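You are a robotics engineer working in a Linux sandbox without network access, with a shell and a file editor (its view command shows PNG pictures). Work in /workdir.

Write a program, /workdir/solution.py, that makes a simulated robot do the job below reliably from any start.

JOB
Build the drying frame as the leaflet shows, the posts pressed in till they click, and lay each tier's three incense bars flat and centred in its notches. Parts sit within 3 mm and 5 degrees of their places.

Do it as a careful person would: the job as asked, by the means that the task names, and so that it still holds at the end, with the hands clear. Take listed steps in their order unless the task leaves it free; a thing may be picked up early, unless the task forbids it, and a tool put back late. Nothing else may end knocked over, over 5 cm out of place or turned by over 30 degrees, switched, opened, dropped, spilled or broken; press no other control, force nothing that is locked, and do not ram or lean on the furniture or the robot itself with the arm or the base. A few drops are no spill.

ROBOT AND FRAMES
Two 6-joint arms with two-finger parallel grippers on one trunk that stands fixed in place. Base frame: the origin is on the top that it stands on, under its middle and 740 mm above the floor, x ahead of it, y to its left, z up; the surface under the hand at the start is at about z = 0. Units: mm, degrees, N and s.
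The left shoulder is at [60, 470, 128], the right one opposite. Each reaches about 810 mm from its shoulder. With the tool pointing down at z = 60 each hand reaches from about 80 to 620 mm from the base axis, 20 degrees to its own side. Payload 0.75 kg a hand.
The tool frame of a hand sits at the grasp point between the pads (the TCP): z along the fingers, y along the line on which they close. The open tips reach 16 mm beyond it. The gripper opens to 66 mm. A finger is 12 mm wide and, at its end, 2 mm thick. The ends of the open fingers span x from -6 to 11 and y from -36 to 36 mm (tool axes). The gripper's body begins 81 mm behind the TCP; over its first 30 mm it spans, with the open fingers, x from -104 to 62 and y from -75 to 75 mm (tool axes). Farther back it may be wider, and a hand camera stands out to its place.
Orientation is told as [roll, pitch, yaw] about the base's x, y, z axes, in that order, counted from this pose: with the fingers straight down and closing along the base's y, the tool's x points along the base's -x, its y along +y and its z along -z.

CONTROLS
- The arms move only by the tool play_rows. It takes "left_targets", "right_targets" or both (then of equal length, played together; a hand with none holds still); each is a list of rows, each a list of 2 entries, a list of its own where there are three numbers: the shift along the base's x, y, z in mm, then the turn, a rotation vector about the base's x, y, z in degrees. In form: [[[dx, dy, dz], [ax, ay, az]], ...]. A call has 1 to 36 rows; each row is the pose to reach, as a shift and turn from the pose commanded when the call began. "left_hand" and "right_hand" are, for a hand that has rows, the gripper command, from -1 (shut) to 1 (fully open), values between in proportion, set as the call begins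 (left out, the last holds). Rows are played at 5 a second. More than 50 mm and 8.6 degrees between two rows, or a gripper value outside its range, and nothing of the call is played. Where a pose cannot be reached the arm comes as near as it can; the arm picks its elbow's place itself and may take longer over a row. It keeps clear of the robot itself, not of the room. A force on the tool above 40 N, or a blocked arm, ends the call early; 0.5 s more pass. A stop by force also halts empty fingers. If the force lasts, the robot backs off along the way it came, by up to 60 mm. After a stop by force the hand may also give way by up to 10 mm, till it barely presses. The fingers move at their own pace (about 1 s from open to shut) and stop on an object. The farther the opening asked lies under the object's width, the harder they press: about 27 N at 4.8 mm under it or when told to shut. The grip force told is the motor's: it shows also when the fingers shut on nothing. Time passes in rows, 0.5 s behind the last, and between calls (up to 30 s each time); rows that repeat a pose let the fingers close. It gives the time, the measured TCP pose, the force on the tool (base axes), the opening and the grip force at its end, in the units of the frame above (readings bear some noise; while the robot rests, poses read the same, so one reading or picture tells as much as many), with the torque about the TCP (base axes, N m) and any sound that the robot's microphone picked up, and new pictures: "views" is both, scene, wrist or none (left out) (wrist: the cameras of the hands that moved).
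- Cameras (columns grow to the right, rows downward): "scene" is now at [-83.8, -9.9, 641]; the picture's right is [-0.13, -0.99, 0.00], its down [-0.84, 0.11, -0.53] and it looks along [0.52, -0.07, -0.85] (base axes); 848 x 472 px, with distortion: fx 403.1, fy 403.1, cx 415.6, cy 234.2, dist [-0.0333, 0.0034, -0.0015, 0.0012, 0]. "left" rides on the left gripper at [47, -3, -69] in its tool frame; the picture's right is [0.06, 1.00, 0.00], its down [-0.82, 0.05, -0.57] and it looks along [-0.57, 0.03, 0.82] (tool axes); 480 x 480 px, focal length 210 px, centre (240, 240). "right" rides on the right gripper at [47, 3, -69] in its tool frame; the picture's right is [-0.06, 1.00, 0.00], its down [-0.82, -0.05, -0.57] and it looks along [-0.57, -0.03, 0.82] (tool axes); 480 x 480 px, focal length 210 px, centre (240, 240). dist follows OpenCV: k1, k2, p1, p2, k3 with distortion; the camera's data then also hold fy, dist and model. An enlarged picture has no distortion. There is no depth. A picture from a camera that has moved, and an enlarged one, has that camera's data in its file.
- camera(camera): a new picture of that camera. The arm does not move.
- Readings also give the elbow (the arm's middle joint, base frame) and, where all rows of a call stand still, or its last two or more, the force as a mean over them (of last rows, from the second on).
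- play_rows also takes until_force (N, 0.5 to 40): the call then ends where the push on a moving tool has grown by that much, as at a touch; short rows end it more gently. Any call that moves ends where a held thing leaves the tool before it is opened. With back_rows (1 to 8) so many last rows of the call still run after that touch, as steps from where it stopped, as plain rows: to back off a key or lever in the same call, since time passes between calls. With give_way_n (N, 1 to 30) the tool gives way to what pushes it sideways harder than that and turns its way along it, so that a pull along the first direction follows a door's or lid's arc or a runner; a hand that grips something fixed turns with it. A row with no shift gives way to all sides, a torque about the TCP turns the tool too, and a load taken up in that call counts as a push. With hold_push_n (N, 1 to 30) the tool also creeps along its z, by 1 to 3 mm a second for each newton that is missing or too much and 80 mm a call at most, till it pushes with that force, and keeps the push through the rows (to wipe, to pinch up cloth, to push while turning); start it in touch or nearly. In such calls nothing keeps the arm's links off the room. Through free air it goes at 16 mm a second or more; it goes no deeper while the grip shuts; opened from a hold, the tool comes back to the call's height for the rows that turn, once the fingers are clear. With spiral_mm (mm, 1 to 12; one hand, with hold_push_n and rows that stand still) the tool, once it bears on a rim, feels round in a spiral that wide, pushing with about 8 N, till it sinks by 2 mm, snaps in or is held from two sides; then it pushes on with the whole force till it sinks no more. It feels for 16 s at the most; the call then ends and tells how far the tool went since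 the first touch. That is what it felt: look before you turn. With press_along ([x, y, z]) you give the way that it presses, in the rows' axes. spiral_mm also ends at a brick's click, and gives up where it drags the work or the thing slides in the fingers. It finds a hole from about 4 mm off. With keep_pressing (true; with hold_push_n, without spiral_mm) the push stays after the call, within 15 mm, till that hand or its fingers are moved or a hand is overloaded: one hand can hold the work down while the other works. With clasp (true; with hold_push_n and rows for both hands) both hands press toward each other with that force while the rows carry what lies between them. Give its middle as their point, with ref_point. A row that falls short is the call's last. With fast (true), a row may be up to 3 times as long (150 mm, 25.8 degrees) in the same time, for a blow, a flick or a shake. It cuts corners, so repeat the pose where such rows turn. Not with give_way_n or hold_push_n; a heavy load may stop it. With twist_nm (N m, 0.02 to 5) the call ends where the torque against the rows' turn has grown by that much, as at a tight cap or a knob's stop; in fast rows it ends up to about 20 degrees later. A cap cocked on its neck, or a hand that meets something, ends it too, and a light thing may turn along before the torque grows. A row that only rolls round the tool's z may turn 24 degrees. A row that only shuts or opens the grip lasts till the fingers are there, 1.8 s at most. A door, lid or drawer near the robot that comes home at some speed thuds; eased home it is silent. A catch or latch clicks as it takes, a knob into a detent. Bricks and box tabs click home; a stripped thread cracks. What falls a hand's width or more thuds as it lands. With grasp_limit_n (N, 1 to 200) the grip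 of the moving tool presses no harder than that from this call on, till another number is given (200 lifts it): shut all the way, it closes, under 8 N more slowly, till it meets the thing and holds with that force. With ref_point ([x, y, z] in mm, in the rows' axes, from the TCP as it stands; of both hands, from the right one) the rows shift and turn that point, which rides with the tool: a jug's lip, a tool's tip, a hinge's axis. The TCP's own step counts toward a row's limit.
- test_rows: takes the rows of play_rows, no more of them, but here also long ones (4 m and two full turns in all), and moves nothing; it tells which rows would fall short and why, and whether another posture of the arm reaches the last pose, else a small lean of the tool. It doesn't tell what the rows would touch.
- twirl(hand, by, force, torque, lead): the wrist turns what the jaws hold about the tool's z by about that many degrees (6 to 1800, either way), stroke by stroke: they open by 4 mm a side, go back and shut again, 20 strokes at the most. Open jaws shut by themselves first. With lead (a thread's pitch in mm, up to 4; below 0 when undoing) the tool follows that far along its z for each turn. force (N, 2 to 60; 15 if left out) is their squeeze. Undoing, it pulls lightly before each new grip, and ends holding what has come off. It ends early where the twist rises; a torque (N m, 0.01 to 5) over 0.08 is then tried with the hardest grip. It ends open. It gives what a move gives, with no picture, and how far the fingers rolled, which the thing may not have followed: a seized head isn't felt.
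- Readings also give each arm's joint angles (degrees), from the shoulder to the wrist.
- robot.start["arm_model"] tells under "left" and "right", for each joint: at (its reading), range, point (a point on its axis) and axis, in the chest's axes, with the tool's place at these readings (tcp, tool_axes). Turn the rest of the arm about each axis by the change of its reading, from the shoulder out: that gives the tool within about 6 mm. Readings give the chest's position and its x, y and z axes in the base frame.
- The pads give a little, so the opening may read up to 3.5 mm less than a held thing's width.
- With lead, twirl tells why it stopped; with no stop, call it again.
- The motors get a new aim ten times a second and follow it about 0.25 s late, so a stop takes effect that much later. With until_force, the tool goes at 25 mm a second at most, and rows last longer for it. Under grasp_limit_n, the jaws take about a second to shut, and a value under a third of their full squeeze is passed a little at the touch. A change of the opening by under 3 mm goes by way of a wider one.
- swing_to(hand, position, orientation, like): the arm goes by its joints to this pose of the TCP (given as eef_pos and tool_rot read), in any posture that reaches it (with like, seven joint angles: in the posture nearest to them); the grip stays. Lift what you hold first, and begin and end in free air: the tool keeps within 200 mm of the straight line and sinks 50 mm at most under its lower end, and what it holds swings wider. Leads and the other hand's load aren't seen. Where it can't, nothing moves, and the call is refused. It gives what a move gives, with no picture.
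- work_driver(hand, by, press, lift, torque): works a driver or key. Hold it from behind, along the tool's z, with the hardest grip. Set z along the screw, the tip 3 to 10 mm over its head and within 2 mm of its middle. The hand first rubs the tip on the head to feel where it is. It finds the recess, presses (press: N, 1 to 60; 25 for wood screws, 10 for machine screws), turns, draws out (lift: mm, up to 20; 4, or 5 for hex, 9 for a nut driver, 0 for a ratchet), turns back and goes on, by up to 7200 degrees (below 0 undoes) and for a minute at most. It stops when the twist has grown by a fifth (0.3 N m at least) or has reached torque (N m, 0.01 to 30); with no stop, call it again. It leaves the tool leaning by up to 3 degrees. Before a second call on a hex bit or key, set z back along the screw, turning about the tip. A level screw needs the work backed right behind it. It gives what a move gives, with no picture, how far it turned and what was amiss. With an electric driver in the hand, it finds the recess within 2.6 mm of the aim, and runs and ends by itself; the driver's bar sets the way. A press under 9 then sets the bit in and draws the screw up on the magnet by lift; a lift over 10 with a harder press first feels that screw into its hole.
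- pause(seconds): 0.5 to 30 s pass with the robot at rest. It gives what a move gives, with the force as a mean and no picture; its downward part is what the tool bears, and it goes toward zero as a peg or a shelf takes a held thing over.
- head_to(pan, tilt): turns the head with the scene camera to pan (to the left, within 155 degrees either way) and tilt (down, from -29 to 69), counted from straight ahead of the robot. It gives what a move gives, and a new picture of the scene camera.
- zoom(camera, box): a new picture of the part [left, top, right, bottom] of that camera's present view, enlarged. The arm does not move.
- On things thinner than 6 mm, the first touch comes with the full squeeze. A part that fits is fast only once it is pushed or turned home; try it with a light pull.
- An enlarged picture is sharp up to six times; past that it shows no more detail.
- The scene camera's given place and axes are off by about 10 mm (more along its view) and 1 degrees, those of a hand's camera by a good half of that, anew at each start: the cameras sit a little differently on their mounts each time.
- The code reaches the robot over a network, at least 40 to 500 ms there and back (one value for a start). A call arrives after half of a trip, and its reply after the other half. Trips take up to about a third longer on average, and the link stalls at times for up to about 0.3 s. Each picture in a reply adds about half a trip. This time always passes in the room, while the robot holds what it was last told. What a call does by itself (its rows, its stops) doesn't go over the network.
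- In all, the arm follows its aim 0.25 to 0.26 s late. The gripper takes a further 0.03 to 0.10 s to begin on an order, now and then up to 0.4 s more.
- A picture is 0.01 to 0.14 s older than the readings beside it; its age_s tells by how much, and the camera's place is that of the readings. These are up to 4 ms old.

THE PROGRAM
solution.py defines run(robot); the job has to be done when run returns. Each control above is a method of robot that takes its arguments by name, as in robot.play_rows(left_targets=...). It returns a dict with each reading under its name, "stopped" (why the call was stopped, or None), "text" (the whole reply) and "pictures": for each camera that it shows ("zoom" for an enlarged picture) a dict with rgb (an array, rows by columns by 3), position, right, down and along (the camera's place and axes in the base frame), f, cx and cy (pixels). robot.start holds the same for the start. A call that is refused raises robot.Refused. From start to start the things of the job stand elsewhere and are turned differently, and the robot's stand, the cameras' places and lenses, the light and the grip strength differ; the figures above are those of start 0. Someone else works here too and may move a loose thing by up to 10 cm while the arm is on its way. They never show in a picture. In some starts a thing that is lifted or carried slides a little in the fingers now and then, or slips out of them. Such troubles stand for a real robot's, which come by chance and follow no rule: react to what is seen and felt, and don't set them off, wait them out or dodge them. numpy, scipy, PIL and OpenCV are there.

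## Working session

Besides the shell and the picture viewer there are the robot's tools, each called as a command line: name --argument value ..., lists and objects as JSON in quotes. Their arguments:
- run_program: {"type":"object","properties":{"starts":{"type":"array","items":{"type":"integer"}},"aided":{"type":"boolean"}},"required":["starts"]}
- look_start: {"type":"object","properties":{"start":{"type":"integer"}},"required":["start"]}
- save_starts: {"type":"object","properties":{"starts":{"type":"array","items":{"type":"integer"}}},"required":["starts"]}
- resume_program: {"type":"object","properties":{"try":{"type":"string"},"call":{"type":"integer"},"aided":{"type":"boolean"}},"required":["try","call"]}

Start 0 reads:
time_s: 0.0
left_eef_pos: [361.6, 208.5, 215.2]
left_tool_rot: [0.8, 1.0, -0.1]
left_force: [0.0, 0.2, -0.6]
left_wrist_torque: [0.01, -0.01, 0.01]
left_width: 65.7
left_finger_force: 0.1
left_joint angles: [40.9, 8.7, 0.0, 81.5, 0.1, 91.2, 40.7]
left_elbow: [139.2, 402.3, 419.6]
right_eef_pos: [336.8, -98.4, 213.9]
right_tool_rot: [-1.0, 0.9, 0.5]
right_force: [-0.3, -0.6, 0.2]
right_wrist_torque: [-0.05, 0.05, -0.01]
right_width: 66.0
right_finger_force: 0.0
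right_joint angles: [53.2, 22.5, 0.0, 61.5, 0.2, 97.4, 52.7]
right_elbow: [160.9, -334.8, 379.9]
chest position: [0.1, 0.2, 128.0]
chest axes: [[1.0, 0.0004, 0.0], [-0.0004, 1.0, 0.0], [0.0, 0.0, 1.0]]
head pan, tilt: [-7.3, 58.1]
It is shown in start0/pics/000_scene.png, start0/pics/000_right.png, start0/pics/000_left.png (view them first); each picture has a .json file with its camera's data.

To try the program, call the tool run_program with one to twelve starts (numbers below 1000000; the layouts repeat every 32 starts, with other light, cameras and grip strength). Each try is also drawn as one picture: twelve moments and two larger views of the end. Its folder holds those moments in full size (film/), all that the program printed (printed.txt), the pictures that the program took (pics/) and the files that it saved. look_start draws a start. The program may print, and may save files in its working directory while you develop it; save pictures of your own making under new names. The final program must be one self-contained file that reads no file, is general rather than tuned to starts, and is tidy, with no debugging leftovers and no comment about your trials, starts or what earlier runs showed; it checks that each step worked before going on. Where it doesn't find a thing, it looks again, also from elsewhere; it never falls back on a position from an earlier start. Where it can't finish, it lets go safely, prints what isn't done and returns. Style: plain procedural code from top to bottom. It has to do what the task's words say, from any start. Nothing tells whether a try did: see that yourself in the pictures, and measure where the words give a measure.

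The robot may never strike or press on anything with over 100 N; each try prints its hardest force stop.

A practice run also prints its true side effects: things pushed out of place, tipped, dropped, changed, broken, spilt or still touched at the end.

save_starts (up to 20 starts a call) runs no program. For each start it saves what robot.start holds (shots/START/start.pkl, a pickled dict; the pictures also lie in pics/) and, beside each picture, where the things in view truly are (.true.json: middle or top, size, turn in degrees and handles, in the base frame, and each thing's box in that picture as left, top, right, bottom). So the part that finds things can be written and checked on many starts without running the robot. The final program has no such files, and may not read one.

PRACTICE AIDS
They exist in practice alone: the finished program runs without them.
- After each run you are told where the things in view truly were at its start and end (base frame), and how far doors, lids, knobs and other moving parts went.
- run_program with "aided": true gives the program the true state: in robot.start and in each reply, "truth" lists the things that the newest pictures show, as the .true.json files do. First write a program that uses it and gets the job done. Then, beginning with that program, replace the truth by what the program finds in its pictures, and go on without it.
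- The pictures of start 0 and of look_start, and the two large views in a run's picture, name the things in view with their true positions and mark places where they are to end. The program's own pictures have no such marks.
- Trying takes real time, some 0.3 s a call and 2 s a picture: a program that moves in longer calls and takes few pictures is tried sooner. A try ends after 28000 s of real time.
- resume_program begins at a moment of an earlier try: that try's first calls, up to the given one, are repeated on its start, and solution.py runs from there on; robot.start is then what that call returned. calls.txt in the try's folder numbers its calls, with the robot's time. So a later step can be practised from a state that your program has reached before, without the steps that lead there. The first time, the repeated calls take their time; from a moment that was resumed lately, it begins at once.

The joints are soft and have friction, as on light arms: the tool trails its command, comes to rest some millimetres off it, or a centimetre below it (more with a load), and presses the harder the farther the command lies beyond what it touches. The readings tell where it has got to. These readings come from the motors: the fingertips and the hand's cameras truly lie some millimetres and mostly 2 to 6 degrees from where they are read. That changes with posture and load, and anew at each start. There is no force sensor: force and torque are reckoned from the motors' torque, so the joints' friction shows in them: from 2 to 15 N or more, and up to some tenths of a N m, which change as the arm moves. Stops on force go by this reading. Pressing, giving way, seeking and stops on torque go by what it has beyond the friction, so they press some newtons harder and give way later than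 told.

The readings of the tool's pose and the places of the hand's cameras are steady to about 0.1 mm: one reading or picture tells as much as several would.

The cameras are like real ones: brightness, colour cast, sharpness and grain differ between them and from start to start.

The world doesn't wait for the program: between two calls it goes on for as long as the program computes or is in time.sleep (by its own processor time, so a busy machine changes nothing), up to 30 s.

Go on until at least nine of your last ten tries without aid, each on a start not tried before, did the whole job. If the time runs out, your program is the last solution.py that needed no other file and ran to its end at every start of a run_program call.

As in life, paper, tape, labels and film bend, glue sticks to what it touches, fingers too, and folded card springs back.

```bash
cd /workdir; ls -laR . | head -50; cat start0/pics/*.json; nproc; free -g; python3 -V
```

```text
.:
total 16
drwxr-xr-x  4 agent agent 4096 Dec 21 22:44 .
drwxr-xr-x 22 root  root  4096 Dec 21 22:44 ..
drwxr-xr-x  2 agent agent 4096 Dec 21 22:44 pics
drwxr-xr-x  3 agent agent 4096 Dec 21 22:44 start0

./pics:
total 8
drwxr-xr-x 2 agent agent 4096 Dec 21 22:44 .
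drwxr-xr-x 4 agent agent 4096 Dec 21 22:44 ..

./start0:
total 12
drwxr-xr-x 3 agent agent 4096 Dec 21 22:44 .
drwxr-xr-x 4 agent agent 4096 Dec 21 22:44 ..
drwxr-xr-x 2 agent agent 4096 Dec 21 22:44 pics

./start0/pics:
total 1080
drwxr-xr-x 2 agent agent   4096 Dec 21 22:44 .
drwxr-xr-x 3 agent agent   4096 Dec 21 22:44 ..
-rw-r--r-- 1 agent agent    194 Jan  1  1970 000_left.json
-rw-r--r-- 1 agent agent 280560 Jan  1  1970 000_left.png
-rw-r--r-- 1 agent agent    196 Jan  1  1970 000_right.json
-rw-r--r-- 1 agent agent 297476 Jan  1  1970 000_right.png
-rw-r--r-- 1 agent agent    273 Jan  1  1970 000_scene.json
-rw-r--r-- 1 agent agent 502943 Jan  1  1970 000_scene.png
{"position": [316.3, 204.7, 283.9], "right": [-0.0571, 0.9982, 0.0143], "down": [0.8279, 0.0393, 0.5596], "along": [0.558, 0.0437, -0.8287], "f": 209.6, "cx": 240.0, "cy": 240.0, "age_s": 0.032}{"position": [290.8, -93.5, 282.6], "right": [0.0512, 0.9985, -0.0196], "down": [0.8271, -0.0314, 0.5612], "along": [0.5597, -0.045, -0.8275], "f": 209.6, "cx": 240.0, "cy": 240.0, "age_s": 0.024}{"position": [-83.8, -9.9, 641.0], "right": [-0.1273, -0.9919, 0.0], "down": [-0.8417, 0.108, -0.5291], "along": [0.5248, -0.0674, -0.8486], "f": 403.1, "cx": 415.6, "cy": 234.2, "fy": 403.1, "dist": [-0.0333, 0.0034, -0.0015, 0.0012, 0], "model": "radial", "age_s": 0.026}2
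               total        used        free      shared  buff/cache   available
Mem:               3           0           3           0           0           3
Swap:              0           0           0
Python 3.13.15
```

View /workdir/start0/pics/000_scene.png

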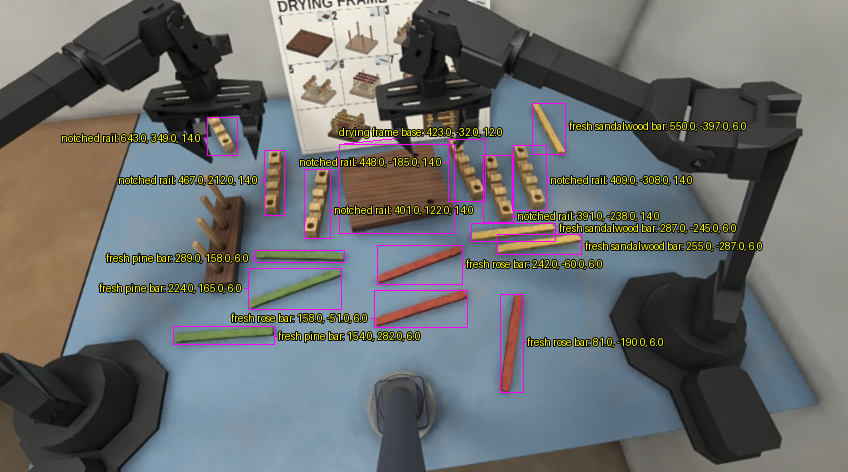

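View /workdir/start0/pics/000_right.png

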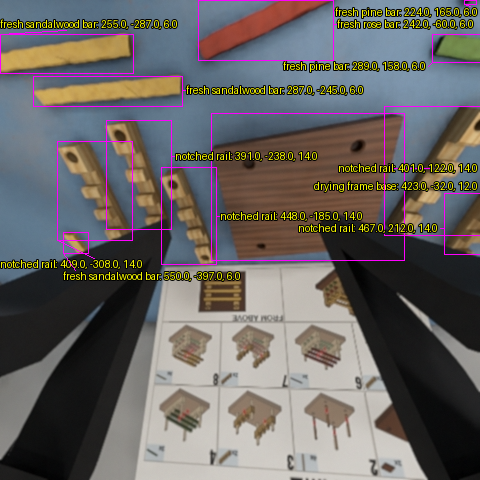

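View /workdir/start0/pics/000_left.png

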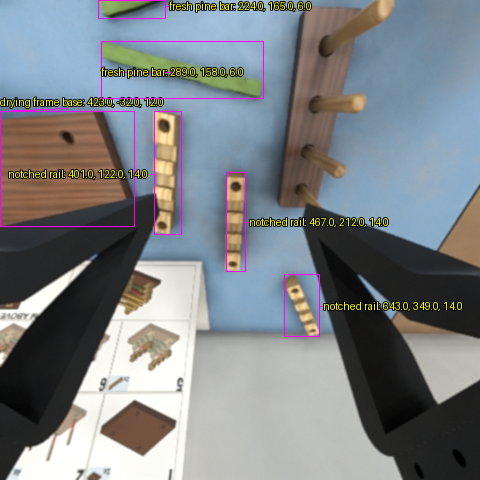

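save_starts --starts '[0,1,2,3,4,5,6,7,8,9,10,11,12,13,14,15,16,17,18,19]'

```text
shots/0: start.pkl, pics/000_scene.true.json, pics/000_right.true.json, pics/000_left.true.json
shots/1: start.pkl, pics/000_scene.true.json, pics/000_right.true.json, pics/000_left.true.json
shots/2: start.pkl, pics/000_scene.true.json, pics/000_right.true.json, pics/000_left.true.json
shots/3: start.pkl, pics/000_scene.true.json, pics/000_right.true.json, pics/000_left.true.json
shots/4: start.pkl, pics/000_scene.true.json, pics/000_right.true.json, pics/000_left.true.json
shots/5: start.pkl, pics/000_scene.true.json, pics/000_right.true.json, pics/000_left.true.json
shots/6: start.pkl, pics/000_scene.true.json, pics/000_right.true.json, pics/000_left.true.json
shots/7: start.pkl, pics/000_scene.true.json, pics/000_right.true.json, pics/000_left.true.json
shots/8: start.pkl, pics/000_scene.true.json, pics/000_right.true.json, pics/000_left.true.json
shots/9: start.pkl, pics/000_scene.true.json, pics/000_right.true.json, pics/000_left.true.json
shots/10: start.pkl, pics/000_scene.true.json, pics/000_right.true.json, pics/000_left.true.json
shots/11: start.pkl, pics/000_scene.true.json, pics/000_right.true.json, pics/000_left.true.json
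shots/12: start.pkl, pics/000_scene.true.json, pics/000_right.true.json, pics/000_left.true.json
shots/13: start.pkl, pics/000_scene.true.json, pics/000_right.true.json, pics/000_left.true.json
shots/14: start.pkl, pics/000_scene.true.json, pics/000_right.true.json, pics/000_left.true.json
shots/15: start.pkl, pics/000_scene.true.json, pics/000_right.true.json, pics/000_left.true.json
shots/16: start.pkl, pics/000_scene.true.json, pics/000_right.true.json, pics/000_left.true.json
shots/17: start.pkl, pics/000_scene.true.json, pics/000_right.true.json, pics/000_left.true.json
shots/18: start.pkl, pics/000_scene.true.json, pics/000_right.true.json, pics/000_left.true.json
shots/19: start.pkl, pics/000_scene.true.json, pics/000_right.true.json, pics/000_left.true.json
```

look_start --start 1

```text
time_s: 0.0
left_eef_pos: [322.6, 144.1, 215.0]
left_tool_rot: [1.0, 0.8, -0.2]
left_force: [-0.7, 0.3, 0.0]
left_wrist_torque: [-0.02, 0.01, -0.01]
left_width: 66.2
left_finger_force: 0.0
left_joint angles: [51.1, 12.6, 0.0, 76.1, 0.0, 92.7, 50.8]
left_elbow: [139.0, 376.8, 407.5]
right_eef_pos: [331.7, -116.8, 215.1]
right_tool_rot: [-0.9, 0.7, 0.5]
right_force: [0.0, 0.7, -0.6]
right_wrist_torque: [-0.01, 0.03, 0.0]
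right_width: 66.0
right_finger_force: 0.1
right_joint angles: [52.4, 18.1, 0.0, 68.0, 0.1, 95.0, 51.8]
right_elbow: [154.2, -351.7, 394.4]
chest position: [0.0, 0.0, 128.0]
chest axes: [[1.0, 0.0004, 0.0], [-0.0004, 1.0, 0.0], [0.0, 0.0, 1.0]]
head pan, tilt: [-7.3, 60.2]
pictures: runs/002_start1/pics/000_scene.png, runs/002_start1/pics/000_right.png, runs/002_start1/pics/000_left.png
```

```bash
cd /workdir; ls shots/0 shots/0/pics; cat shots/0/pics/000_scene.true.json; python3 -c "
import pickle
d=pickle.load(open('shots/0/start.pkl','rb'))
for k,v in d.items():
    if k=='pictures':
        for c,p in v.items(): print(c,{a:(b if a!='rgb' else b.shape) for a,b in p.items()})
    else: print(k,repr(v))
"
```

```text
shots/0:
pics
start.pkl

shots/0/pics:
000_left.json
000_left.png
000_left.true.json
000_right.json
000_right.png
000_right.true.json
000_scene.json
000_scene.png
000_scene.true.json
{"time_s": 0.0, "things": [{"name": "drying frame base", "centre": [423.0, -32.0, 12.0], "size": [200.0, 172.0, 24.0], "yaw": -84.0, "tilt": 0, "foot_top_z": [0.0, 24.0], "box": [339, 144, 454, 233]}, {"name": "notched rail", "centre": [643.0, 349.0, 14.0], "size": [148.0, 22.0, 28.0], "yaw": 27.0, "tilt": 0, "foot_top_z": [0.0, 28.0], "box": [207, 117, 237, 155]}, {"name": "notched rail", "centre": [448.0, -185.0, 14.0], "size": [148.0, 22.0, 28.0], "yaw": 9.0, "tilt": 0, "foot_top_z": [0.0, 28.0], "box": [448, 139, 485, 201]}, {"name": "fresh pine bar", "centre": [224.0, 165.0, 6.0], "size": [165.0, 15.0, 11.0], "yaw": -75.0, "tilt": 0, "foot_top_z": [0.0, 11.0], "box": [248, 268, 341, 309]}, {"name": "fresh pine bar", "centre": [154.0, 282.0, 6.0], "size": [165.0, 15.0, 11.0], "yaw": -93.0, "tilt": 0, "foot_top_z": [0.0, 11.0], "box": [173, 326, 274, 344]}, {"name": "fresh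 pine bar", "centre": [289.0, 158.0, 6.0], "size": [165.0, 15.0, 11.0], "yaw": -100.0, "tilt": 0, "foot_top_z": [0.0, 11.0], "box": [255, 250, 344, 262]}, {"name": "notched rail", "centre": [401.0, 122.0, 14.0], "size": [148.0, 22.0, 28.0], "yaw": -10.0, "tilt": 0, "foot_top_z": [0.0, 28.0], "box": [304, 169, 330, 238]}, {"name": "notched rail", "centre": [391.0, -238.0, 14.0], "size": [148.0, 22.0, 28.0], "yaw": 1.0, "tilt": 0, "foot_top_z": [0.0, 28.0], "box": [483, 155, 513, 222]}, {"name": "fresh rose bar", "centre": [158.0, -51.0, 6.0], "size": [165.0, 15.0, 11.0], "yaw": -79.0, "tilt": 0, "foot_top_z": [0.0, 11.0], "box": [374, 290, 467, 327]}, {"name": "fresh rose bar", "centre": [81.0, -190.0, 6.0], "size": [165.0, 15.0, 11.0], "yaw": -23.0, "tilt": 0, "foot_top_z": [0.0, 11.0], "box": [500, 294, 523, 392]}, {"name": "fresh rose bar", "centre": [242.0, -60.0, 6.0], "size": [165.0, 15.0, 11.0], "yaw": -75.0, "tilt": 0, "foot_top_z": [0.0, 11.0], "box": [377, 245, 462, 284]}, {"name": "notched rail", "centre": [467.0, 212.0, 14.0], "size": [148.0, 22.0, 28.0], "yaw": -1.0, "tilt": 0, "foot_top_z": [0.0, 28.0], "box": [264, 150, 284, 215]}, {"name": "notched rail", "centre": [409.0, -308.0, 14.0], "size": [148.0, 22.0, 28.0], "yaw": 0.0, "tilt": 0, "foot_top_z": [0.0, 28.0], "box": [512, 145, 546, 210]}, {"name": "fresh sandalwood bar", "centre": [550.0, -397.0, 6.0], "size": [165.0, 15.0, 11.0], "yaw": 5.0, "tilt": 0, "foot_top_z": [0.0, 11.0], "box": [532, 103, 565, 154]}, {"name": "fresh sandalwood bar", "centre": [255.0, -287.0, 6.0], "size": [165.0, 15.0, 11.0], "yaw": -89.0, "tilt": 0, "foot_top_z": [0.0, 11.0], "box": [497, 234, 581, 254]}, {"name": "fresh sandalwood bar", "centre": [287.0, -245.0, 6.0], "size": [165.0, 15.0, 11.0], "yaw": -90.0, "tilt": 0, "foot_top_z":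 [0.0, 11.0], "box": [471, 223, 555, 241]}]}stopped None
text 'time_s: 0.0\nleft_eef_pos: [361.6, 208.5, 215.2]\nleft_tool_rot: [0.8, 1.0, -0.1]\nleft_force: [0.0, 0.2, -0.6]\nleft_wrist_torque: [0.01, -0.01, 0.01]\nleft_width: 65.7\nleft_finger_force: 0.1\nleft_joint angles: [40.9, 8.7, 0.0, 81.5, 0.1, 91.2, 40.7]\nleft_elbow: [139.2, 402.3, 419.6]\nright_eef_pos: [336.8, -98.4, 213.9]\nright_tool_rot: [-1.0, 0.9, 0.5]\nright_force: [-0.3, -0.6, 0.2]\nright_wrist_torque: [-0.05, 0.05, -0.01]\nright_width: 66.0\nright_finger_force: 0.0\nright_joint angles: [53.2, 22.5, 0.0, 61.5, 0.2, 97.4, 52.7]\nright_elbow: [160.9, -334.8, 379.9]\nchest position: [0.1, 0.2, 128.0]\nchest axes: [[1.0, 0.0004, 0.0], [-0.0004, 1.0, 0.0], [0.0, 0.0, 1.0]]\nhead pan, tilt: [-7.3, 58.1]'
time_s 0.0
left_eef_pos [361.6, 208.5, 215.2]
left_tool_rot [0.8, 1.0, -0.1]
left_force [0.0, 0.2, -0.6]
left_wrist_torque [0.01, -0.01, 0.01]
left_width 65.7
left_finger_force 0.1
left_joint angles [40.9, 8.7, 0.0, 81.5, 0.1, 91.2, 40.7]
left_elbow [139.2, 402.3, 419.6]
right_eef_pos [336.8, -98.4, 213.9]
right_tool_rot [-1.0, 0.9, 0.5]
right_force [-0.3, -0.6, 0.2]
right_wrist_torque [-0.05, 0.05, -0.01]
right_width 66.0
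right_finger_force 0.0
right_joint angles [53.2, 22.5, 0.0, 61.5, 0.2, 97.4, 52.7]
right_elbow [160.9, -334.8, 379.9]
chest position [0.1, 0.2, 128.0]
chest axes [[1.0, 0.0004, 0.0], [-0.0004, 1.0, 0.0], [0.0, 0.0, 1.0]]
head pan, tilt [-7.3, 58.1]
scene {'position': array([-83.8,  -9.9, 641. ]), 'right': array([-0.1273, -0.9919,  0.    ]), 'down': array([-0.8417,  0.108 , -0.5291]), 'along': array([ 0.5248, -0.0674, -0.8486]), 'f': 403.1, 'cx': 415.6, 'cy': 234.2, 'fy': 403.1, 'dist': array([-0.0333,  0.0034, -0.0015,  0.0012,  0.    ]), 'model': 'radial', 'age_s': 0.026, 'rgb': (472, 848, 3)}
right {'position': array([290.8, -93.5, 282.6]), 'right': array([ 0.0512,  0.9985, -0.0196]), 'down': array([ 0.8271, -0.0314,  0.5612]), 'along': array([ 0.5597, -0.045 , -0.8275]), 'f': 209.6, 'cx': 240.0, 'cy': 240.0, 'age_s': 0.024, 'rgb': (480, 480, 3)}
left {'position': array([316.3, 204.7, 283.9]), 'right': array([-0.0571,  0.9982,  0.0143]), 'down': array([0.8279, 0.0393, 0.5596]), 'along': array([ 0.558 ,  0.0437, -0.8287]), 'f': 209.6, 'cx': 240.0, 'cy': 240.0, 'age_s': 0.032, 'rgb': (480, 480, 3)}
arm_model {'left': {'at': [40.89, 8.66, 0.0, 81.48, 0.1, 91.2, 40.69], 'range': [[-175.0, 175.0], [-104.0, 70.0], [0.0, 0.0], [2.0, 178.0], [-175.0, 175.0], [-105.0, 126.0], [-175.0, 175.0]], 'point': [[60.0, 470.0, -48.0], [60.0, 470.0, 0.0], [60.0, 470.0, 0.0], [138.7, 401.9, 287.6], [289.9, 271.0, 287.1], [365.5, 205.5, 286.9], [363.5, 207.0, 182.2]], 'axis': [[0.0, 0.0, -1.0], [0.6546, 0.756, 0.0], [0.0, 0.0, 0.0], [0.6546, 0.756, 0.0], [-0.756, 0.6546, 0.0026], [0.6546, 0.756, -0.0017], [0.019, -0.0141, 0.9997]], 'slides': [False, False, False, False, False, False, False], 'tcp': [361.8, 208.3, 87.2], 'tool_axes': [[-0.9998, 0.0024, 0.0182], [0.0027, 0.9999, 0.0141], [-0.0182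, 0.0141, -0.9997]]}, 'right': {'at': [53.23, 22.52, 0.0, 61.52, 0.18, 97.37, 52.72], 'range': [[-175.0, 175.0], [-104.0, 70.0], [0.0, 0.0], [2.0, 178.0], [-175.0, 175.0], [-105.0, 126.0], [-175.0, 175.0]], 'point': [[60.0, -470.0, -48.0], [60.0, -470.0, 0.0], [60.0, -470.0, 0.0], [161.7, -333.9, 254.4], [280.8, -174.6, 275.2], [340.3, -94.9, 285.6], [338.5, -96.8, 180.8]], 'axis': [[0.0, 0.0, 1.0], [-0.801, 0.5987, 0.0], [0.0, 0.0, 0.0], [-0.801, 0.5987, 0.0], [0.5954, 0.7967, 0.104], [-0.8012, 0.5984, 0.0031], [-0.0171, -0.0177, -0.9997]], 'slides': [False, False, False, False, False, False, False], 'tcp': [337.0, -98.5, 85.9], 'tool_axes': [[-0.9998, -0.0083, 0.0165], [-0.0086, 0.9998, -0.0176], [-0.0163, -0.0177, -0.9997]]}}
```

View /workdir/runs/002_start1/pics/000_scene.png

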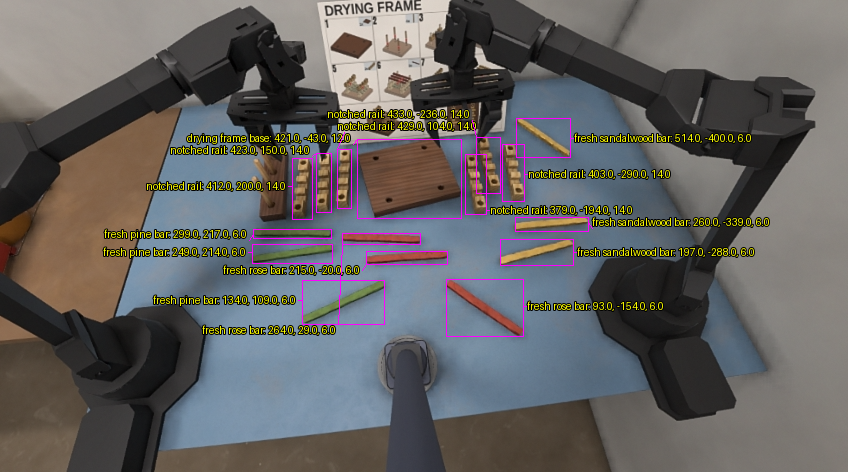

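```bash
cd /workdir; mkdir -p tmp; cat > sheet.py <<'E'
import pickle,sys,numpy as np
from PIL import Image, ImageDraw
def sheet(ims,cols,fn,scale=1):
    w,h=ims[0].size; w=int(w*scale);h=int(h*scale)
    rows=(len(ims)+cols-1)//cols
    S=Image.new('RGB',(w*cols,h*rows))
    for i,im in enumerate(ims): S.paste(im.resize((w,h),Image.LANCZOS),((i%cols)*w,(i//cols)*h))
    S.save(fn)
if __name__=='__main__':
    for k in range(2):
        ims=[]
        for s in range(2+9*k,11+9*k):
            d=pickle.load(open(f'shots/{s}/start.pkl','rb'))
            im=Image.fromarray(d['pictures']['scene']['rgb']).crop((100,0,748,420)); ImageDraw.Draw(im).text((5,5),str(s),fill='red'); ims.append(im)
        sheet(ims,3,f'tmp/sheet{k}.png')
E
python3 sheet.py
cat > solution.py <<'E'
import numpy as np
def run(robot):
    r=robot.play_rows(left_targets=[[[-15*i,30*i,10*i],[0,0,0]] for i in range(1,7)],right_targets=[[[-15*i,-40*i,10*i],[0,0,0]] for i in range(1,7)],views='both')
    print(r['text'])
    r=robot.head_to(pan=-5,tilt=40)
    print(r['text'])
    for box in ([280,60,560,300],[280,80,420,200],[400,80,540,200],[280,180,420,300],[400,180,540,300]):
        r=robot.zoom(camera='scene',box=box)
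        print(r['text']); print({k:(v if k!='rgb' else v.shape) for k,v in r['pictures']['zoom'].items()})
    print(robot.start.get('truth'))
E
```

```text
(no output)
```

run_program --starts '[0]' --aided true

```text
start 0: the program ran to its end; ended at 5 s after 7 calls; force stops 0; side effects: none; picture: runs/003_start0/film.png
truly, at the start (base frame, mm): drying frame base middle [423.0, -32.0, 12.0], turned -84.0 degrees; notched rail middle [643.0, 349.0, 14.0], turned 27.0 degrees; notched rail middle [448.0, -185.0, 14.0], turned 9.0 degrees; fresh pine bar middle [224.0, 165.0, 6.0], turned -75.0 degrees; fresh pine bar middle [154.0, 282.0, 6.0], turned -93.0 degrees; fresh pine bar middle [289.0, 158.0, 6.0], turned -100.0 degrees; notched rail middle [401.0, 122.0, 14.0], turned -10.0 degrees; notched rail middle [391.0, -238.0, 14.0], turned 1.0 degrees; fresh rose bar middle [158.0, -51.0, 6.0], turned -79.0 degrees; fresh rose bar middle [81.0, -190.0, 6.0], turned -23.0 degrees; fresh rose bar middle [242.0, -60.0, 6.0], turned -75.0 degrees; notched rail middle [467.0, 212.0, 14.0], turned -1.0 degrees; notched rail middle [409.0, -308.0, 14.0], turned 0.0 degrees; fresh sandalwood bar middle [550.0, -397.0, 6.0], turned 5.0 degrees; fresh sandalwood bar middle [255.0, -287.0, 6.0], turned -89.0 degrees; fresh sandalwood bar middle [287.0, -245.0, 6.0], turned -90.0 degrees
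truly, at the end (base frame, mm): drying frame base middle [423.0, -32.0, 12.0], turned -84.0 degrees; notched rail middle [643.0, 349.0, 14.0], turned 27.0 degrees; notched rail middle [448.0, -185.0, 14.0], turned 9.0 degrees; fresh pine bar middle [224.0, 165.0, 6.0], turned -75.0 degrees; fresh pine bar middle [154.0, 282.0, 6.0], turned -93.0 degrees; fresh pine bar middle [289.0, 158.0, 6.0], turned -100.0 degrees; notched rail middle [401.0, 122.0, 14.0], turned -10.0 degrees; notched rail middle [391.0, -238.0, 14.0], turned 1.0 degrees; fresh rose bar middle [158.0, -51.0, 6.0], turned -79.0 degrees; fresh rose bar middle [81.0, -190.0, 6.0], turned -23.0 degrees; fresh rose bar middle [242.0, -60.0, 6.0], turned -75.0 degrees; notched rail middle [467.0, 212.0, 14.0], turned -1.0 degrees; notched rail middle [409.0, -308.0, 14.0], turned 0.0 degrees; fresh sandalwood bar middle [550.0, -397.0, 6.0], turned 5.0 degrees; fresh sandalwood bar middle [255.0, -287.0, 6.0], turned -89.0 degrees; fresh sandalwood bar middle [287.0, -245.0, 6.0], turned -90.0 degrees
n': array([-63.7,  -8.5, 668.7]), 'right': array([-0.0873, -0.9962,  0.    ]), 'down': array([-0.6395,  0.056 , -0.7668]), 'along': array([ 0.7639, -0.0669, -0.6419]), 'f': 1591.8, 'cx': 208.2, 'cy': 214.1, 'age_s': 0.048, 'rgb': (475, 848, 3)}
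[{'name': 'drying frame base', 'centre': [423.0, -32.0, 12.0], 'size': [200.0, 172.0, 24.0], 'yaw': -84.0, 'tilt': 0, 'foot_top_z': [0.0, 24.0]}, {'name': 'notched rail', 'centre': [643.0, 349.0, 14.0], 'size': [148.0, 22.0, 28.0], 'yaw': 27.0, 'tilt': 0, 'foot_top_z': [0.0, 28.0]}, {'name': 'notched rail', 'centre': [448.0, -185.0, 14.0], 'size': [148.0, 22.0, 28.0], 'yaw': 9.0, 'tilt': 0, 'foot_top_z': [0.0, 28.0]}, {'name': 'fresh pine bar', 'centre': [224.0, 165.0, 6.0], 'size': [165.0, 15.0, 11.0], 'yaw': -75.0, 'tilt': 0, 'foot_top_z': [0.0, 11.0]}, {'name': 'fresh pine bar', 'centre': [154.0, 282.0, 6.0], 'size': [165.0, 15.0, 11.0], 'yaw': -93.0, 'tilt': 0, 'foot_top_z': [0.0, 11.0]}, {'name': 'fresh pine bar', 'centre': [289.0, 158.0, 6.0], 'size': [165.0, 15.0, 11.0], 'yaw': -100.0, 'tilt': 0, 'foot_top_z': [0.0, 11.0]}, {'name': 'notched rail', 'centre': [401.0, 122.0, 14.0], 'size': [148.0, 22.0, 28.0], 'yaw': -10.0, 'tilt': 0, 'foot_top_z': [0.0, 28.0]}, {'name': 'notched rail', 'centre': [391.0, -238.0, 14.0], 'size': [148.0, 22.0, 28.0], 'yaw': 1.0, 'tilt': 0, 'foot_top_z': [0.0, 28.0]}, {'name': 'fresh rose bar', 'centre': [158.0, -51.0, 6.0], 'size': [165.0, 15.0, 11.0], 'yaw': -79.0, 'tilt': 0, 'foot_top_z': [0.0, 11.0]}, {'name': 'fresh rose bar', 'centre': [81.0, -190.0, 6.0], 'size': [165.0, 15.0, 11.0], 'yaw': -23.0, 'tilt': 0, 'foot_top_z': [0.0, 11.0]}, {'name': 'fresh rose bar', 'centre': [242.0, -60.0, 6.0], 'size': [165.0, 15.0, 11.0], 'yaw': -75.0, 'tilt': 0, 'foot_top_z': [0.0, 11.0]}, {'name': 'notched rail', 'centre': [467.0, 212.0, 14.0], 'size': [148.0, 22.0, 28.0], 'yaw': -1.0, 'tilt': 0, 'foot_top_z': [0.0, 28.0]}, {'name': 'notched rail', 'centre': [409.0, -308.0, 14.0], 'size': [148.0, 22.0, 28.0], 'yaw': 0.0, 'tilt': 0, 'foot_top_z':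 [0.0, 28.0]}, {'name': 'fresh sandalwood bar', 'centre': [550.0, -397.0, 6.0], 'size': [165.0, 15.0, 11.0], 'yaw': 5.0, 'tilt': 0, 'foot_top_z': [0.0, 11.0]}, {'name': 'fresh sandalwood bar', 'centre': [255.0, -287.0, 6.0], 'size': [165.0, 15.0, 11.0], 'yaw': -89.0, 'tilt': 0, 'foot_top_z': [0.0, 11.0]}, {'name': 'fresh sandalwood bar', 'centre': [287.0, -245.0, 6.0], 'size': [165.0, 15.0, 11.0], 'yaw': -90.0, 'tilt': 0, 'foot_top_z': [0.0, 11.0]}]
```

View /workdir/tmp/sheet0.png

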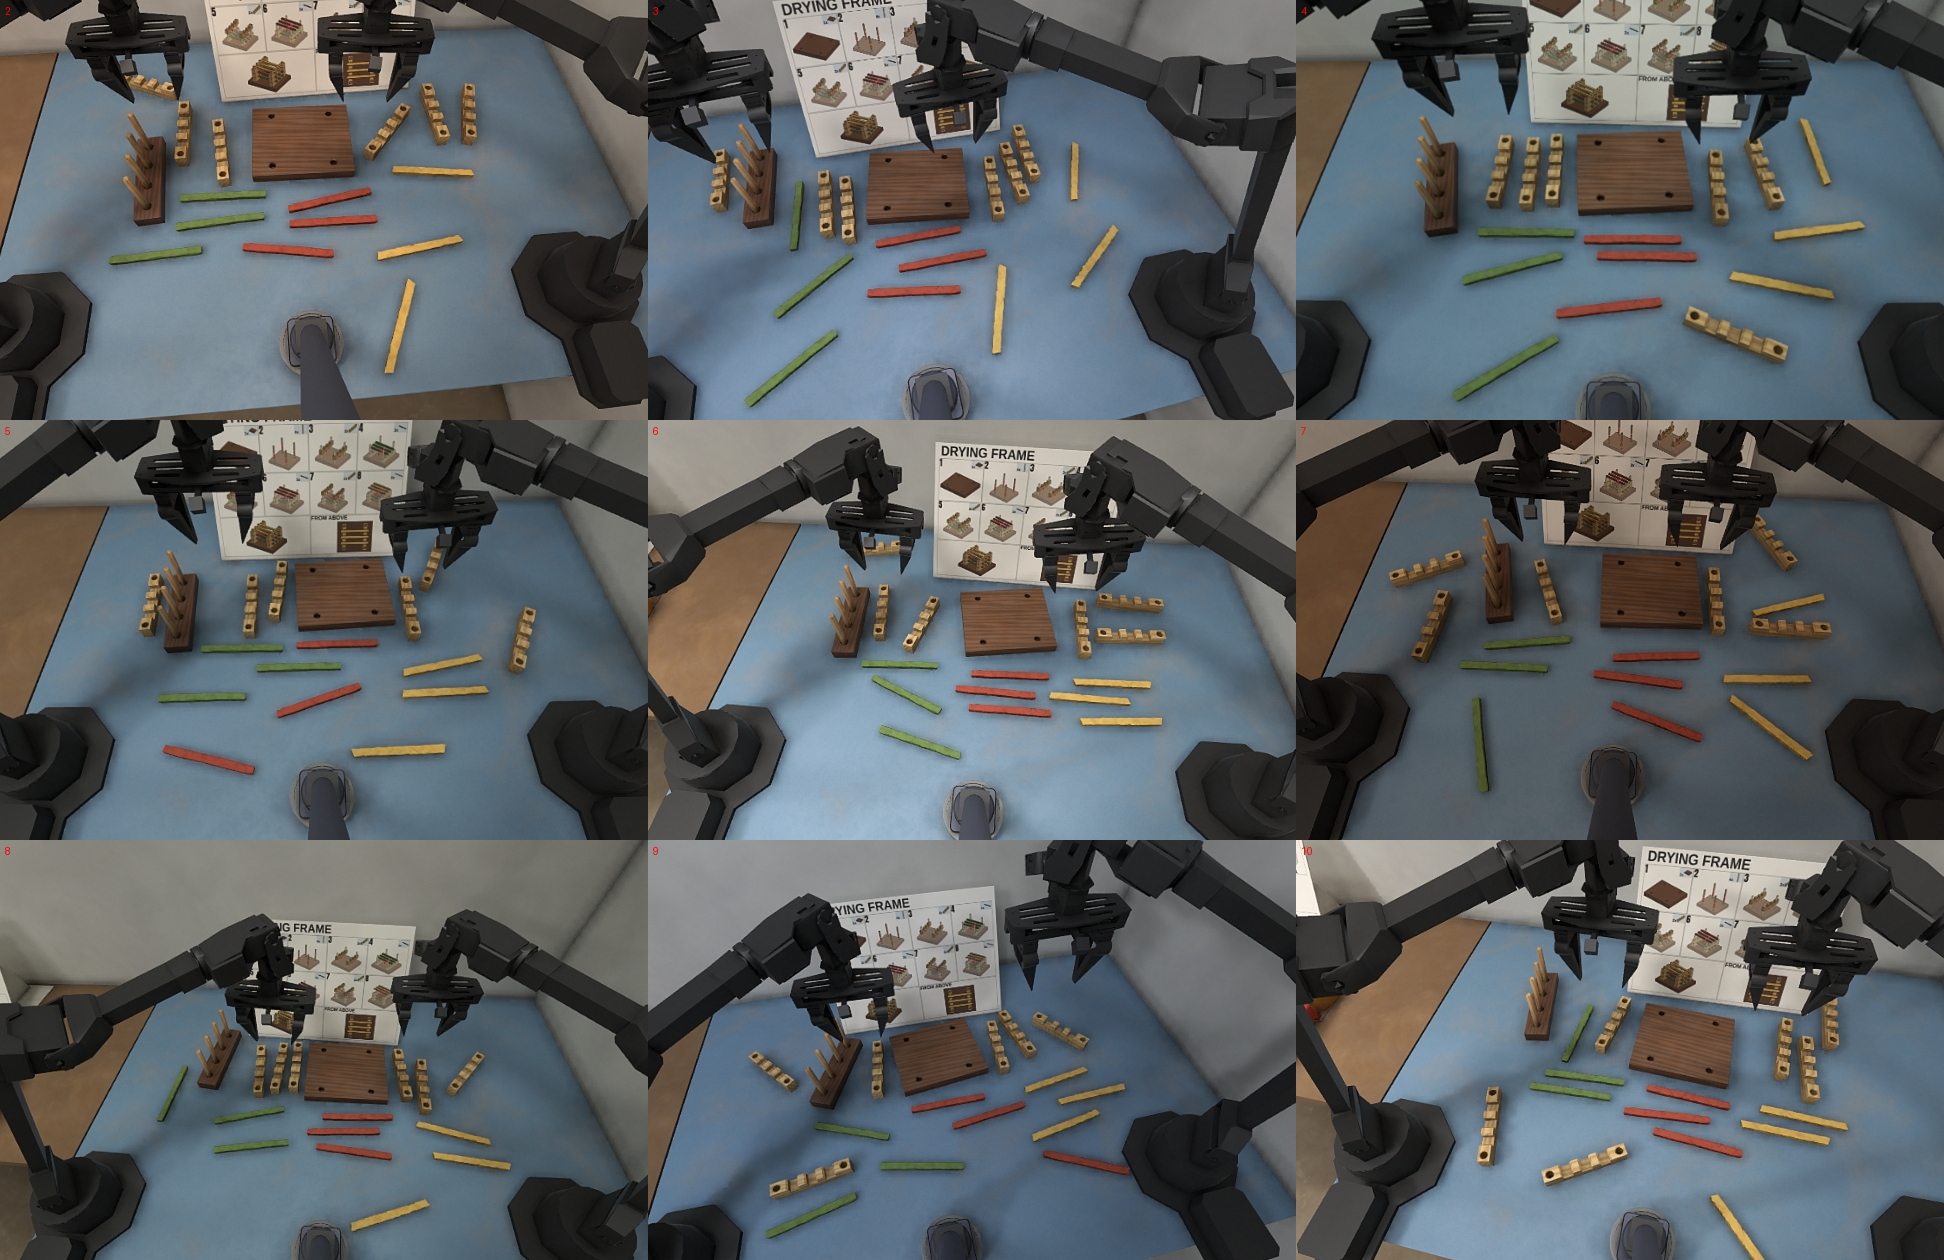

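```bash
cd /workdir; ls runs/003_start0 runs/003_start0/*/; cat runs/003_start0/calls.txt; head -50 runs/003_start0/printed.txt
```

```text
runs/003_start0:
calls.txt
film
film.png
pics
printed.txt
solution.py

runs/003_start0/film/:
00_0s.png
01_0s.png
02_2s.png
03_2s.png
04_2s.png
05_2s.png
06_3s.png
07_3s.png
08_3s.png
09_3s.png
10_5s.png
11_5s.png

runs/003_start0/pics/:
000_left.json
000_left.png
000_right.json
000_right.png
000_scene.json
000_scene.png
001_left.json
001_left.png
001_right.json
001_right.png
001_scene.json
001_scene.png
002_scene.json
002_scene.png
003_zoom.json
003_zoom.png
004_zoom.json
004_zoom.png
005_zoom.json
005_zoom.png
006_zoom.json
006_zoom.png
007_zoom.json
007_zoom.png
1 1.9 s play_rows
2 3.5 s head_to
3 3.8 s zoom
4 4.0 s zoom
5 4.3 s zoom
6 4.5 s zoom
7 4.8 s zoom
time_s: 1.9
left_eef_pos: [273.3, 385.5, 279.5]
left_tool_rot: [0.3, 0.7, 0.0]
left_force: [1.9, -1.6, 0.7]
left_wrist_torque: [-0.01, -0.03, 0.04]
left_width: 65.7
left_finger_force: 0.1
left_joint angles: [21.6, -23.2, 0.0, 103.2, 0.0, 100.8, 21.6]
left_elbow: [-0.9, 493.5, 426.7]
right_eef_pos: [249.1, -335.8, 281.0]
right_tool_rot: [0.0, 0.4, 0.5]
right_force: [0.4, 0.7, 1.6]
right_wrist_torque: [0.02, 0.01, -0.02]
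right_width: 66.0
right_finger_force: 0.0
right_joint angles: [35.2, -23.0, 0.0, 102.8, 0.2, 100.6, 34.7]
right_elbow: [9.8, -505.1, 428.3]
left joints allow a turn about the tool's z of: [190.0, -150.0]
right joints allow a turn about the tool's z of: [140.0, -210.0]
chest position: [0.1, 0.2, 128.0]
chest axes: [[1.0, 0.0, 0.0], [0.0, 1.0, 0.0], [0.0, 0.0, 1.0]]
head pan, tilt: [-7.3, 58.1]
time_s: 3.5
left_eef_pos: [272.1, 386.2, 279.3]
left_tool_rot: [0.3, 0.7, -0.1]
left_force: [0.5, -1.2, 1.2]
left_wrist_torque: [-0.02, -0.02, 0.03]
left_width: 65.7
left_finger_force: 0.0
left_joint angles: [21.5, -23.4, 0.0, 103.4, 0.0, 100.8, 21.3]
left_elbow: [1.9, 492.7, 427.3]
right_eef_pos: [248.2, -336.4, 280.5]
right_tool_rot: [-0.1, 0.5, 0.5]
right_force: [1.1, 1.8, 1.8]
right_wrist_torque: [0.0, -0.04, -0.03]
right_width: 66.0
right_finger_force: 0.2
right_joint angles: [35.2, -23.1, 0.0, 102.9, 0.2, 100.7, 34.6]
right_elbow: [9.8, -505.1, 428.3]
chest position: [0.1, 0.2, 128.0]
chest axes: [[1.0, 0.0, 0.0], [0.0, 1.0, 0.0], [0.0, 0.0, 1.0]]
head pan, tilt: [-5.0, 39.9]
1.96 times; it has an f, cx and cy of its own
{'position': array([-63.7,  -8.5, 668.7]), 'right': array([-0.0873, -0.9962,  0.    ]), 'down': array([-0.6395,  0.056 , -0.7668]), 'along': array([ 0.7639, -0.0669, -0.6419]), 'f': 791.9, 'cx': 415.6, 'cy': 345.0, 'age_s': 0.038, 'rgb': (475, 848, 3)}
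3.93 times; it has an f, cx and cy of its own
{'position': array([-63.7,  -8.5, 668.7]), 'right': array([-0.0873, -0.9962,  0.    ]), 'down': array([-0.6395,  0.056 , -0.7668]), 'along': array([ 0.7639, -0.0669, -0.6419]), 'f': 1582.8, 'cx': 683.9, 'cy': 609.7, 'age_s': 0.041, 'rgb': (475, 848, 3)}
3.94 times; it has an f, cx and cy of its own
{'position': array([-63.7,  -8.5, 668.7]), 'right': array([-0.0873, -0.9962,  0.    ]), 'down': array([-0.6395,  0.056 , -0.7668]), 'along': array([ 0.7639, -0.0669, -0.6419]), 'f': 1587.3, 'cx': 208.6, 'cy': 610.1, 'age_s': 0.038, 'rgb': (475, 848, 3)}
3.94 times; it has an f, cx and cy of its own
{'position': array([-63.7,  -8.5, 668.7]), 'right': array([-0.0873, -0.9962,  0.    ]), 'down': array([-0.6395,  0.056 , -0.7668]), 'along': array([ 0.7639, -0.0669, -0.6419]), 'f': 1587.3, 'cx': 684.0, 'cy': 214.2, 'age_s': 0.054, 'rgb': (475, 848, 3)}
```

View /workdir/runs/003_start0/film.png

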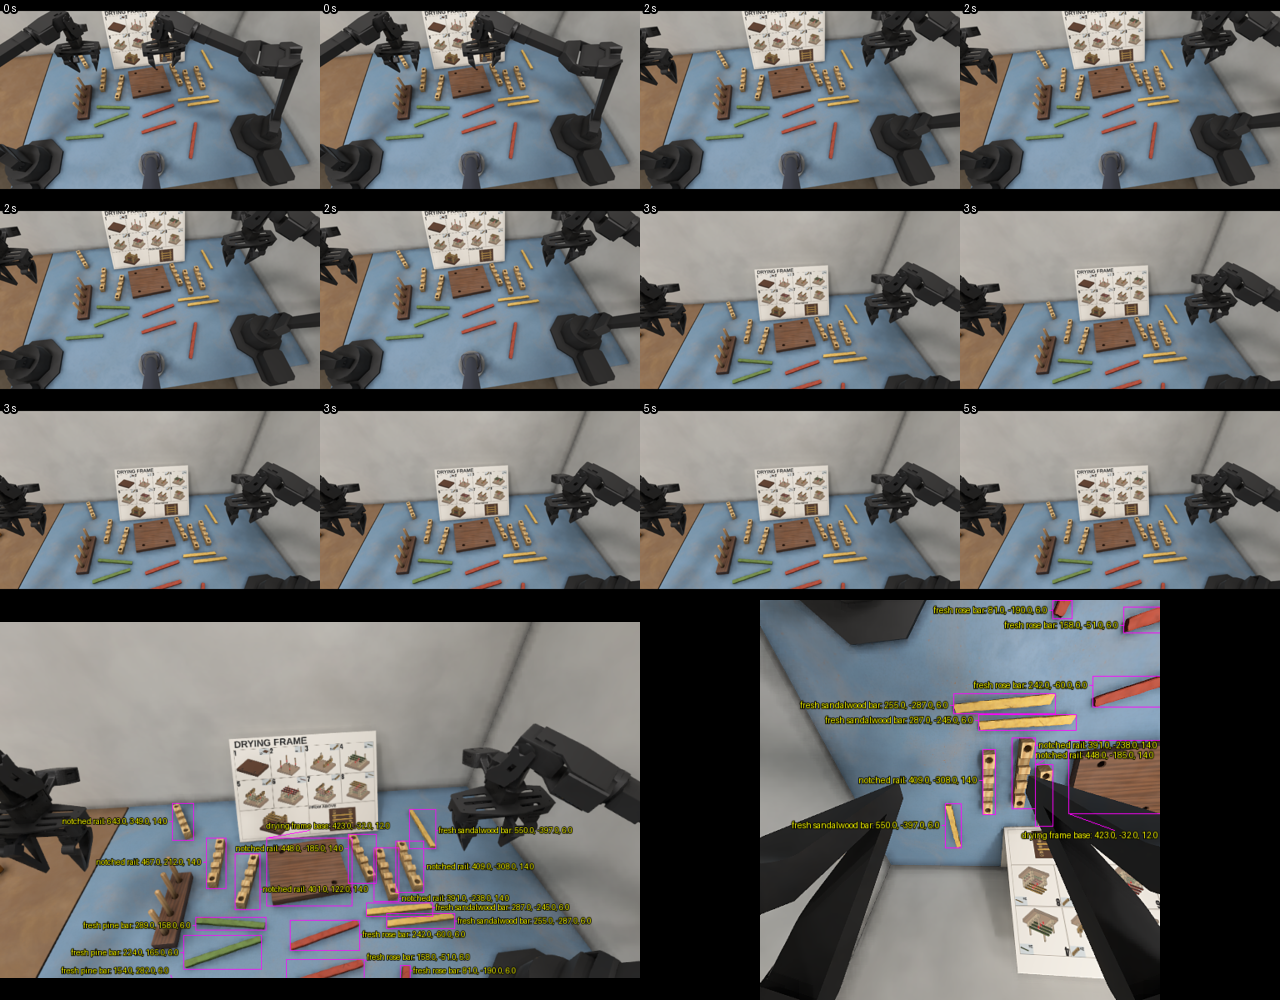

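```bash
cd /workdir; python3 -c "
from sheet import *
sheet([Image.open(f'runs/003_start0/pics/00{i}_zoom.png') for i in (4,5,6,7)],2,'tmp/leaf.png')"
```

```text
(no output)
```

View /workdir/tmp/leaf.png

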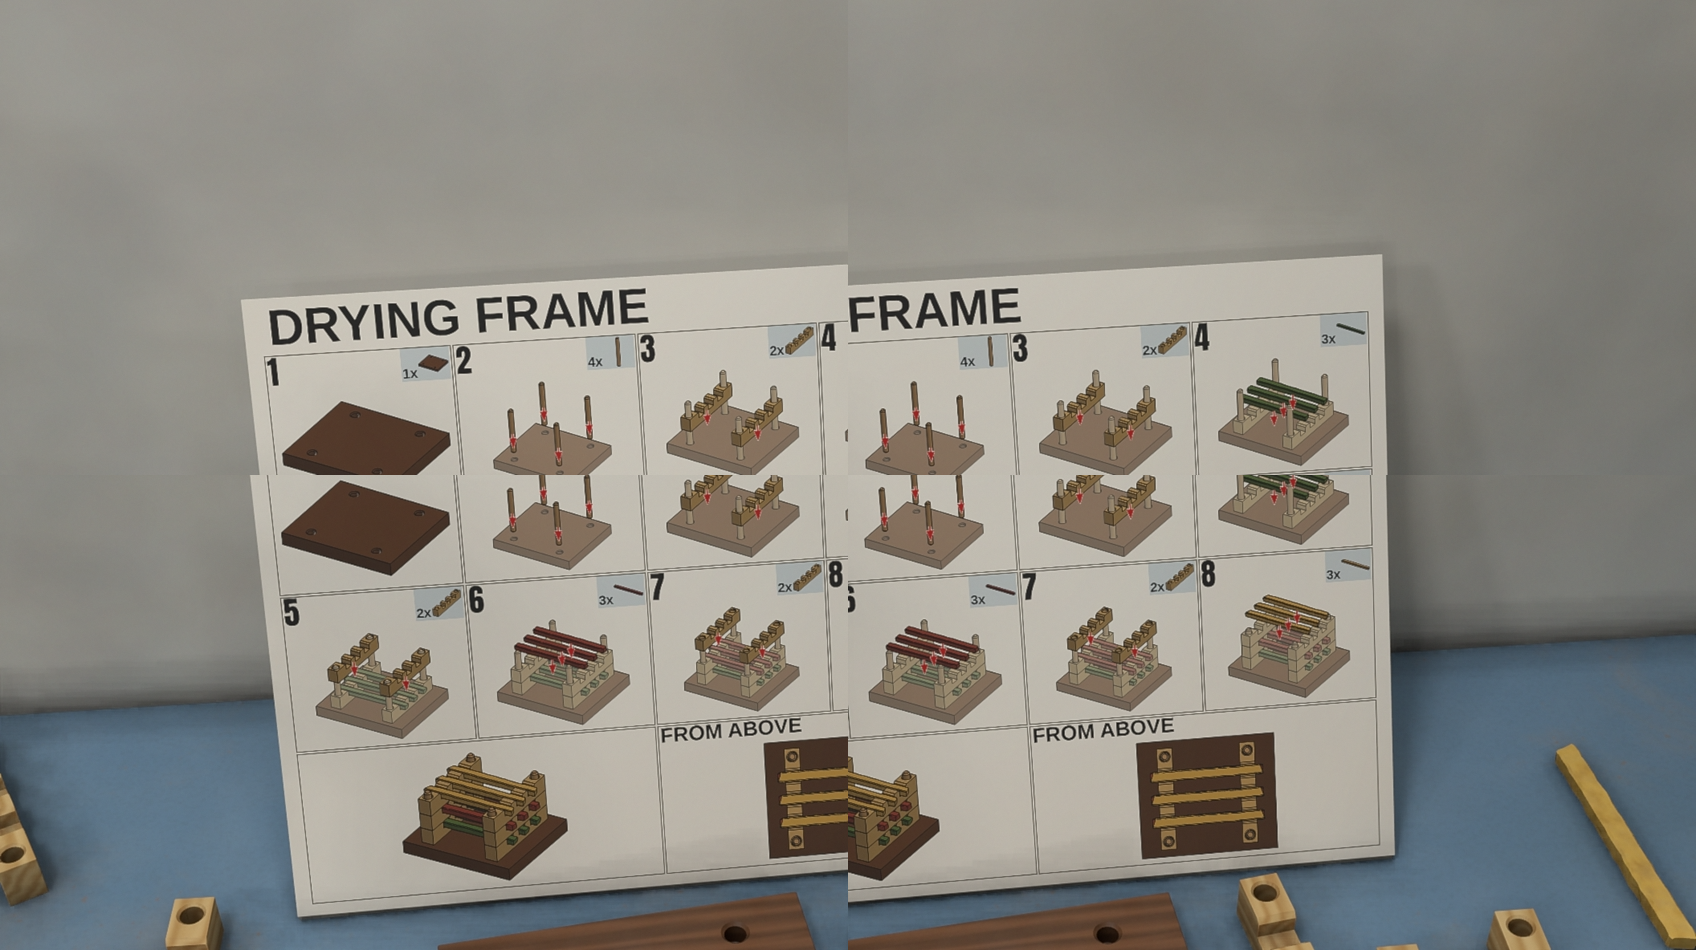

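```bash
cd /workdir; cat > explib.py <<'E'
import numpy as np, pickle, time
from scipy.spatial.transform import Rotation as Rot
R0=np.diag([-1.,1,-1])
def toolR(rpy): return Rot.from_euler('xyz',rpy,degrees=True).as_matrix()@R0
class Arm:
    def __init__(s,robot):
        s.r=robot; s.last=robot.start; s.log=[]
    def pos(s,h): return np.array(s.last[h+'_eef_pos'],float)
    def rot(s,h): return toolR(s.last[h+'_tool_rot'])
    def rel(s,h,d,w=(0,0,0),step=35,hold=0,**kw):
        d=np.array(d,float);w=np.array(w,float)
        n=int(max(1,np.ceil(np.linalg.norm(d)/step),np.ceil(np.linalg.norm(w)/8)))
        rows=[[list(d*i/n),list(w*i/n)] for i in range(1,n+1)]
        rows+=[rows[-1]]*hold
        s.last=s.r.play_rows(**{h+'_targets':rows},**kw)
        return s.last
    def goto(s,h,p,rpy,**kw):
        w=Rot.from_matrix(toolR(rpy)@s.rot(h).T).as_rotvec(degrees=True)
        r=s.rel(h,np.array(p)-s.pos(h),w,**kw)
        print('goto',h,p,rpy,'->',r[h+'_eef_pos'],r[h+'_tool_rot'],r[h+'_force'],r['stopped'])
        return r
    def keep(s,tag,r=None):
        r=r or s.last
        s.log.append((tag,dict(r),{k:v for k,v in s.last.items() if k!='pictures'})); return r
    def save(s): pickle.dump(s.log,open('log.pkl','wb'))
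E
cat > body.py <<'E'
def run(robot):
    a=Arm(robot)
    a.goto('left',[270,400,280],[0,0,0]); a.goto('right',[250,-340,280],[0,0,0],views='scene'); a.keep('scene')
    for box in ([335,140,475,240],[180,170,280,295],[250,140,360,245],[440,130,570,230],[240,240,350,315],[370,240,480,330],[465,210,590,270]):
        a.keep('z',robot.zoom(camera='scene',box=box))
    a.goto('right',[400,-238,90],[0,0,0],hold=2,views='wrist'); a.keep('rail')
    a.keep('z',robot.zoom(camera='right',box=[140,20,340,220]))
    a.keep('z',robot.zoom(camera='right',box=[140,140,340,340]))
    a.goto('right',[400,-238,90],[0,0,-90],hold=2,views='wrist'); a.keep('rail')
    a.keep('z',robot.zoom(camera='right',box=[100,40,380,320]))
    a.goto('right',[420,-32,110],[0,0,0],hold=2,views='wrist'); a.keep('base')
    a.goto('right',[250,-340,280],[0,0,0])
    a.goto('left',[330,300,170],[0,0,0],hold=2,views='both'); a.keep('posts')
    a.goto('left',[330,300,170],[0,0,90],hold=2,views='both'); a.keep('posts')
    a.goto('left',[330,200,170],[0,0,90],hold=2,views='both'); a.keep('posts')
    a.save()
E
cat explib.py body.py > solution.py
```

```text
(no output)
```

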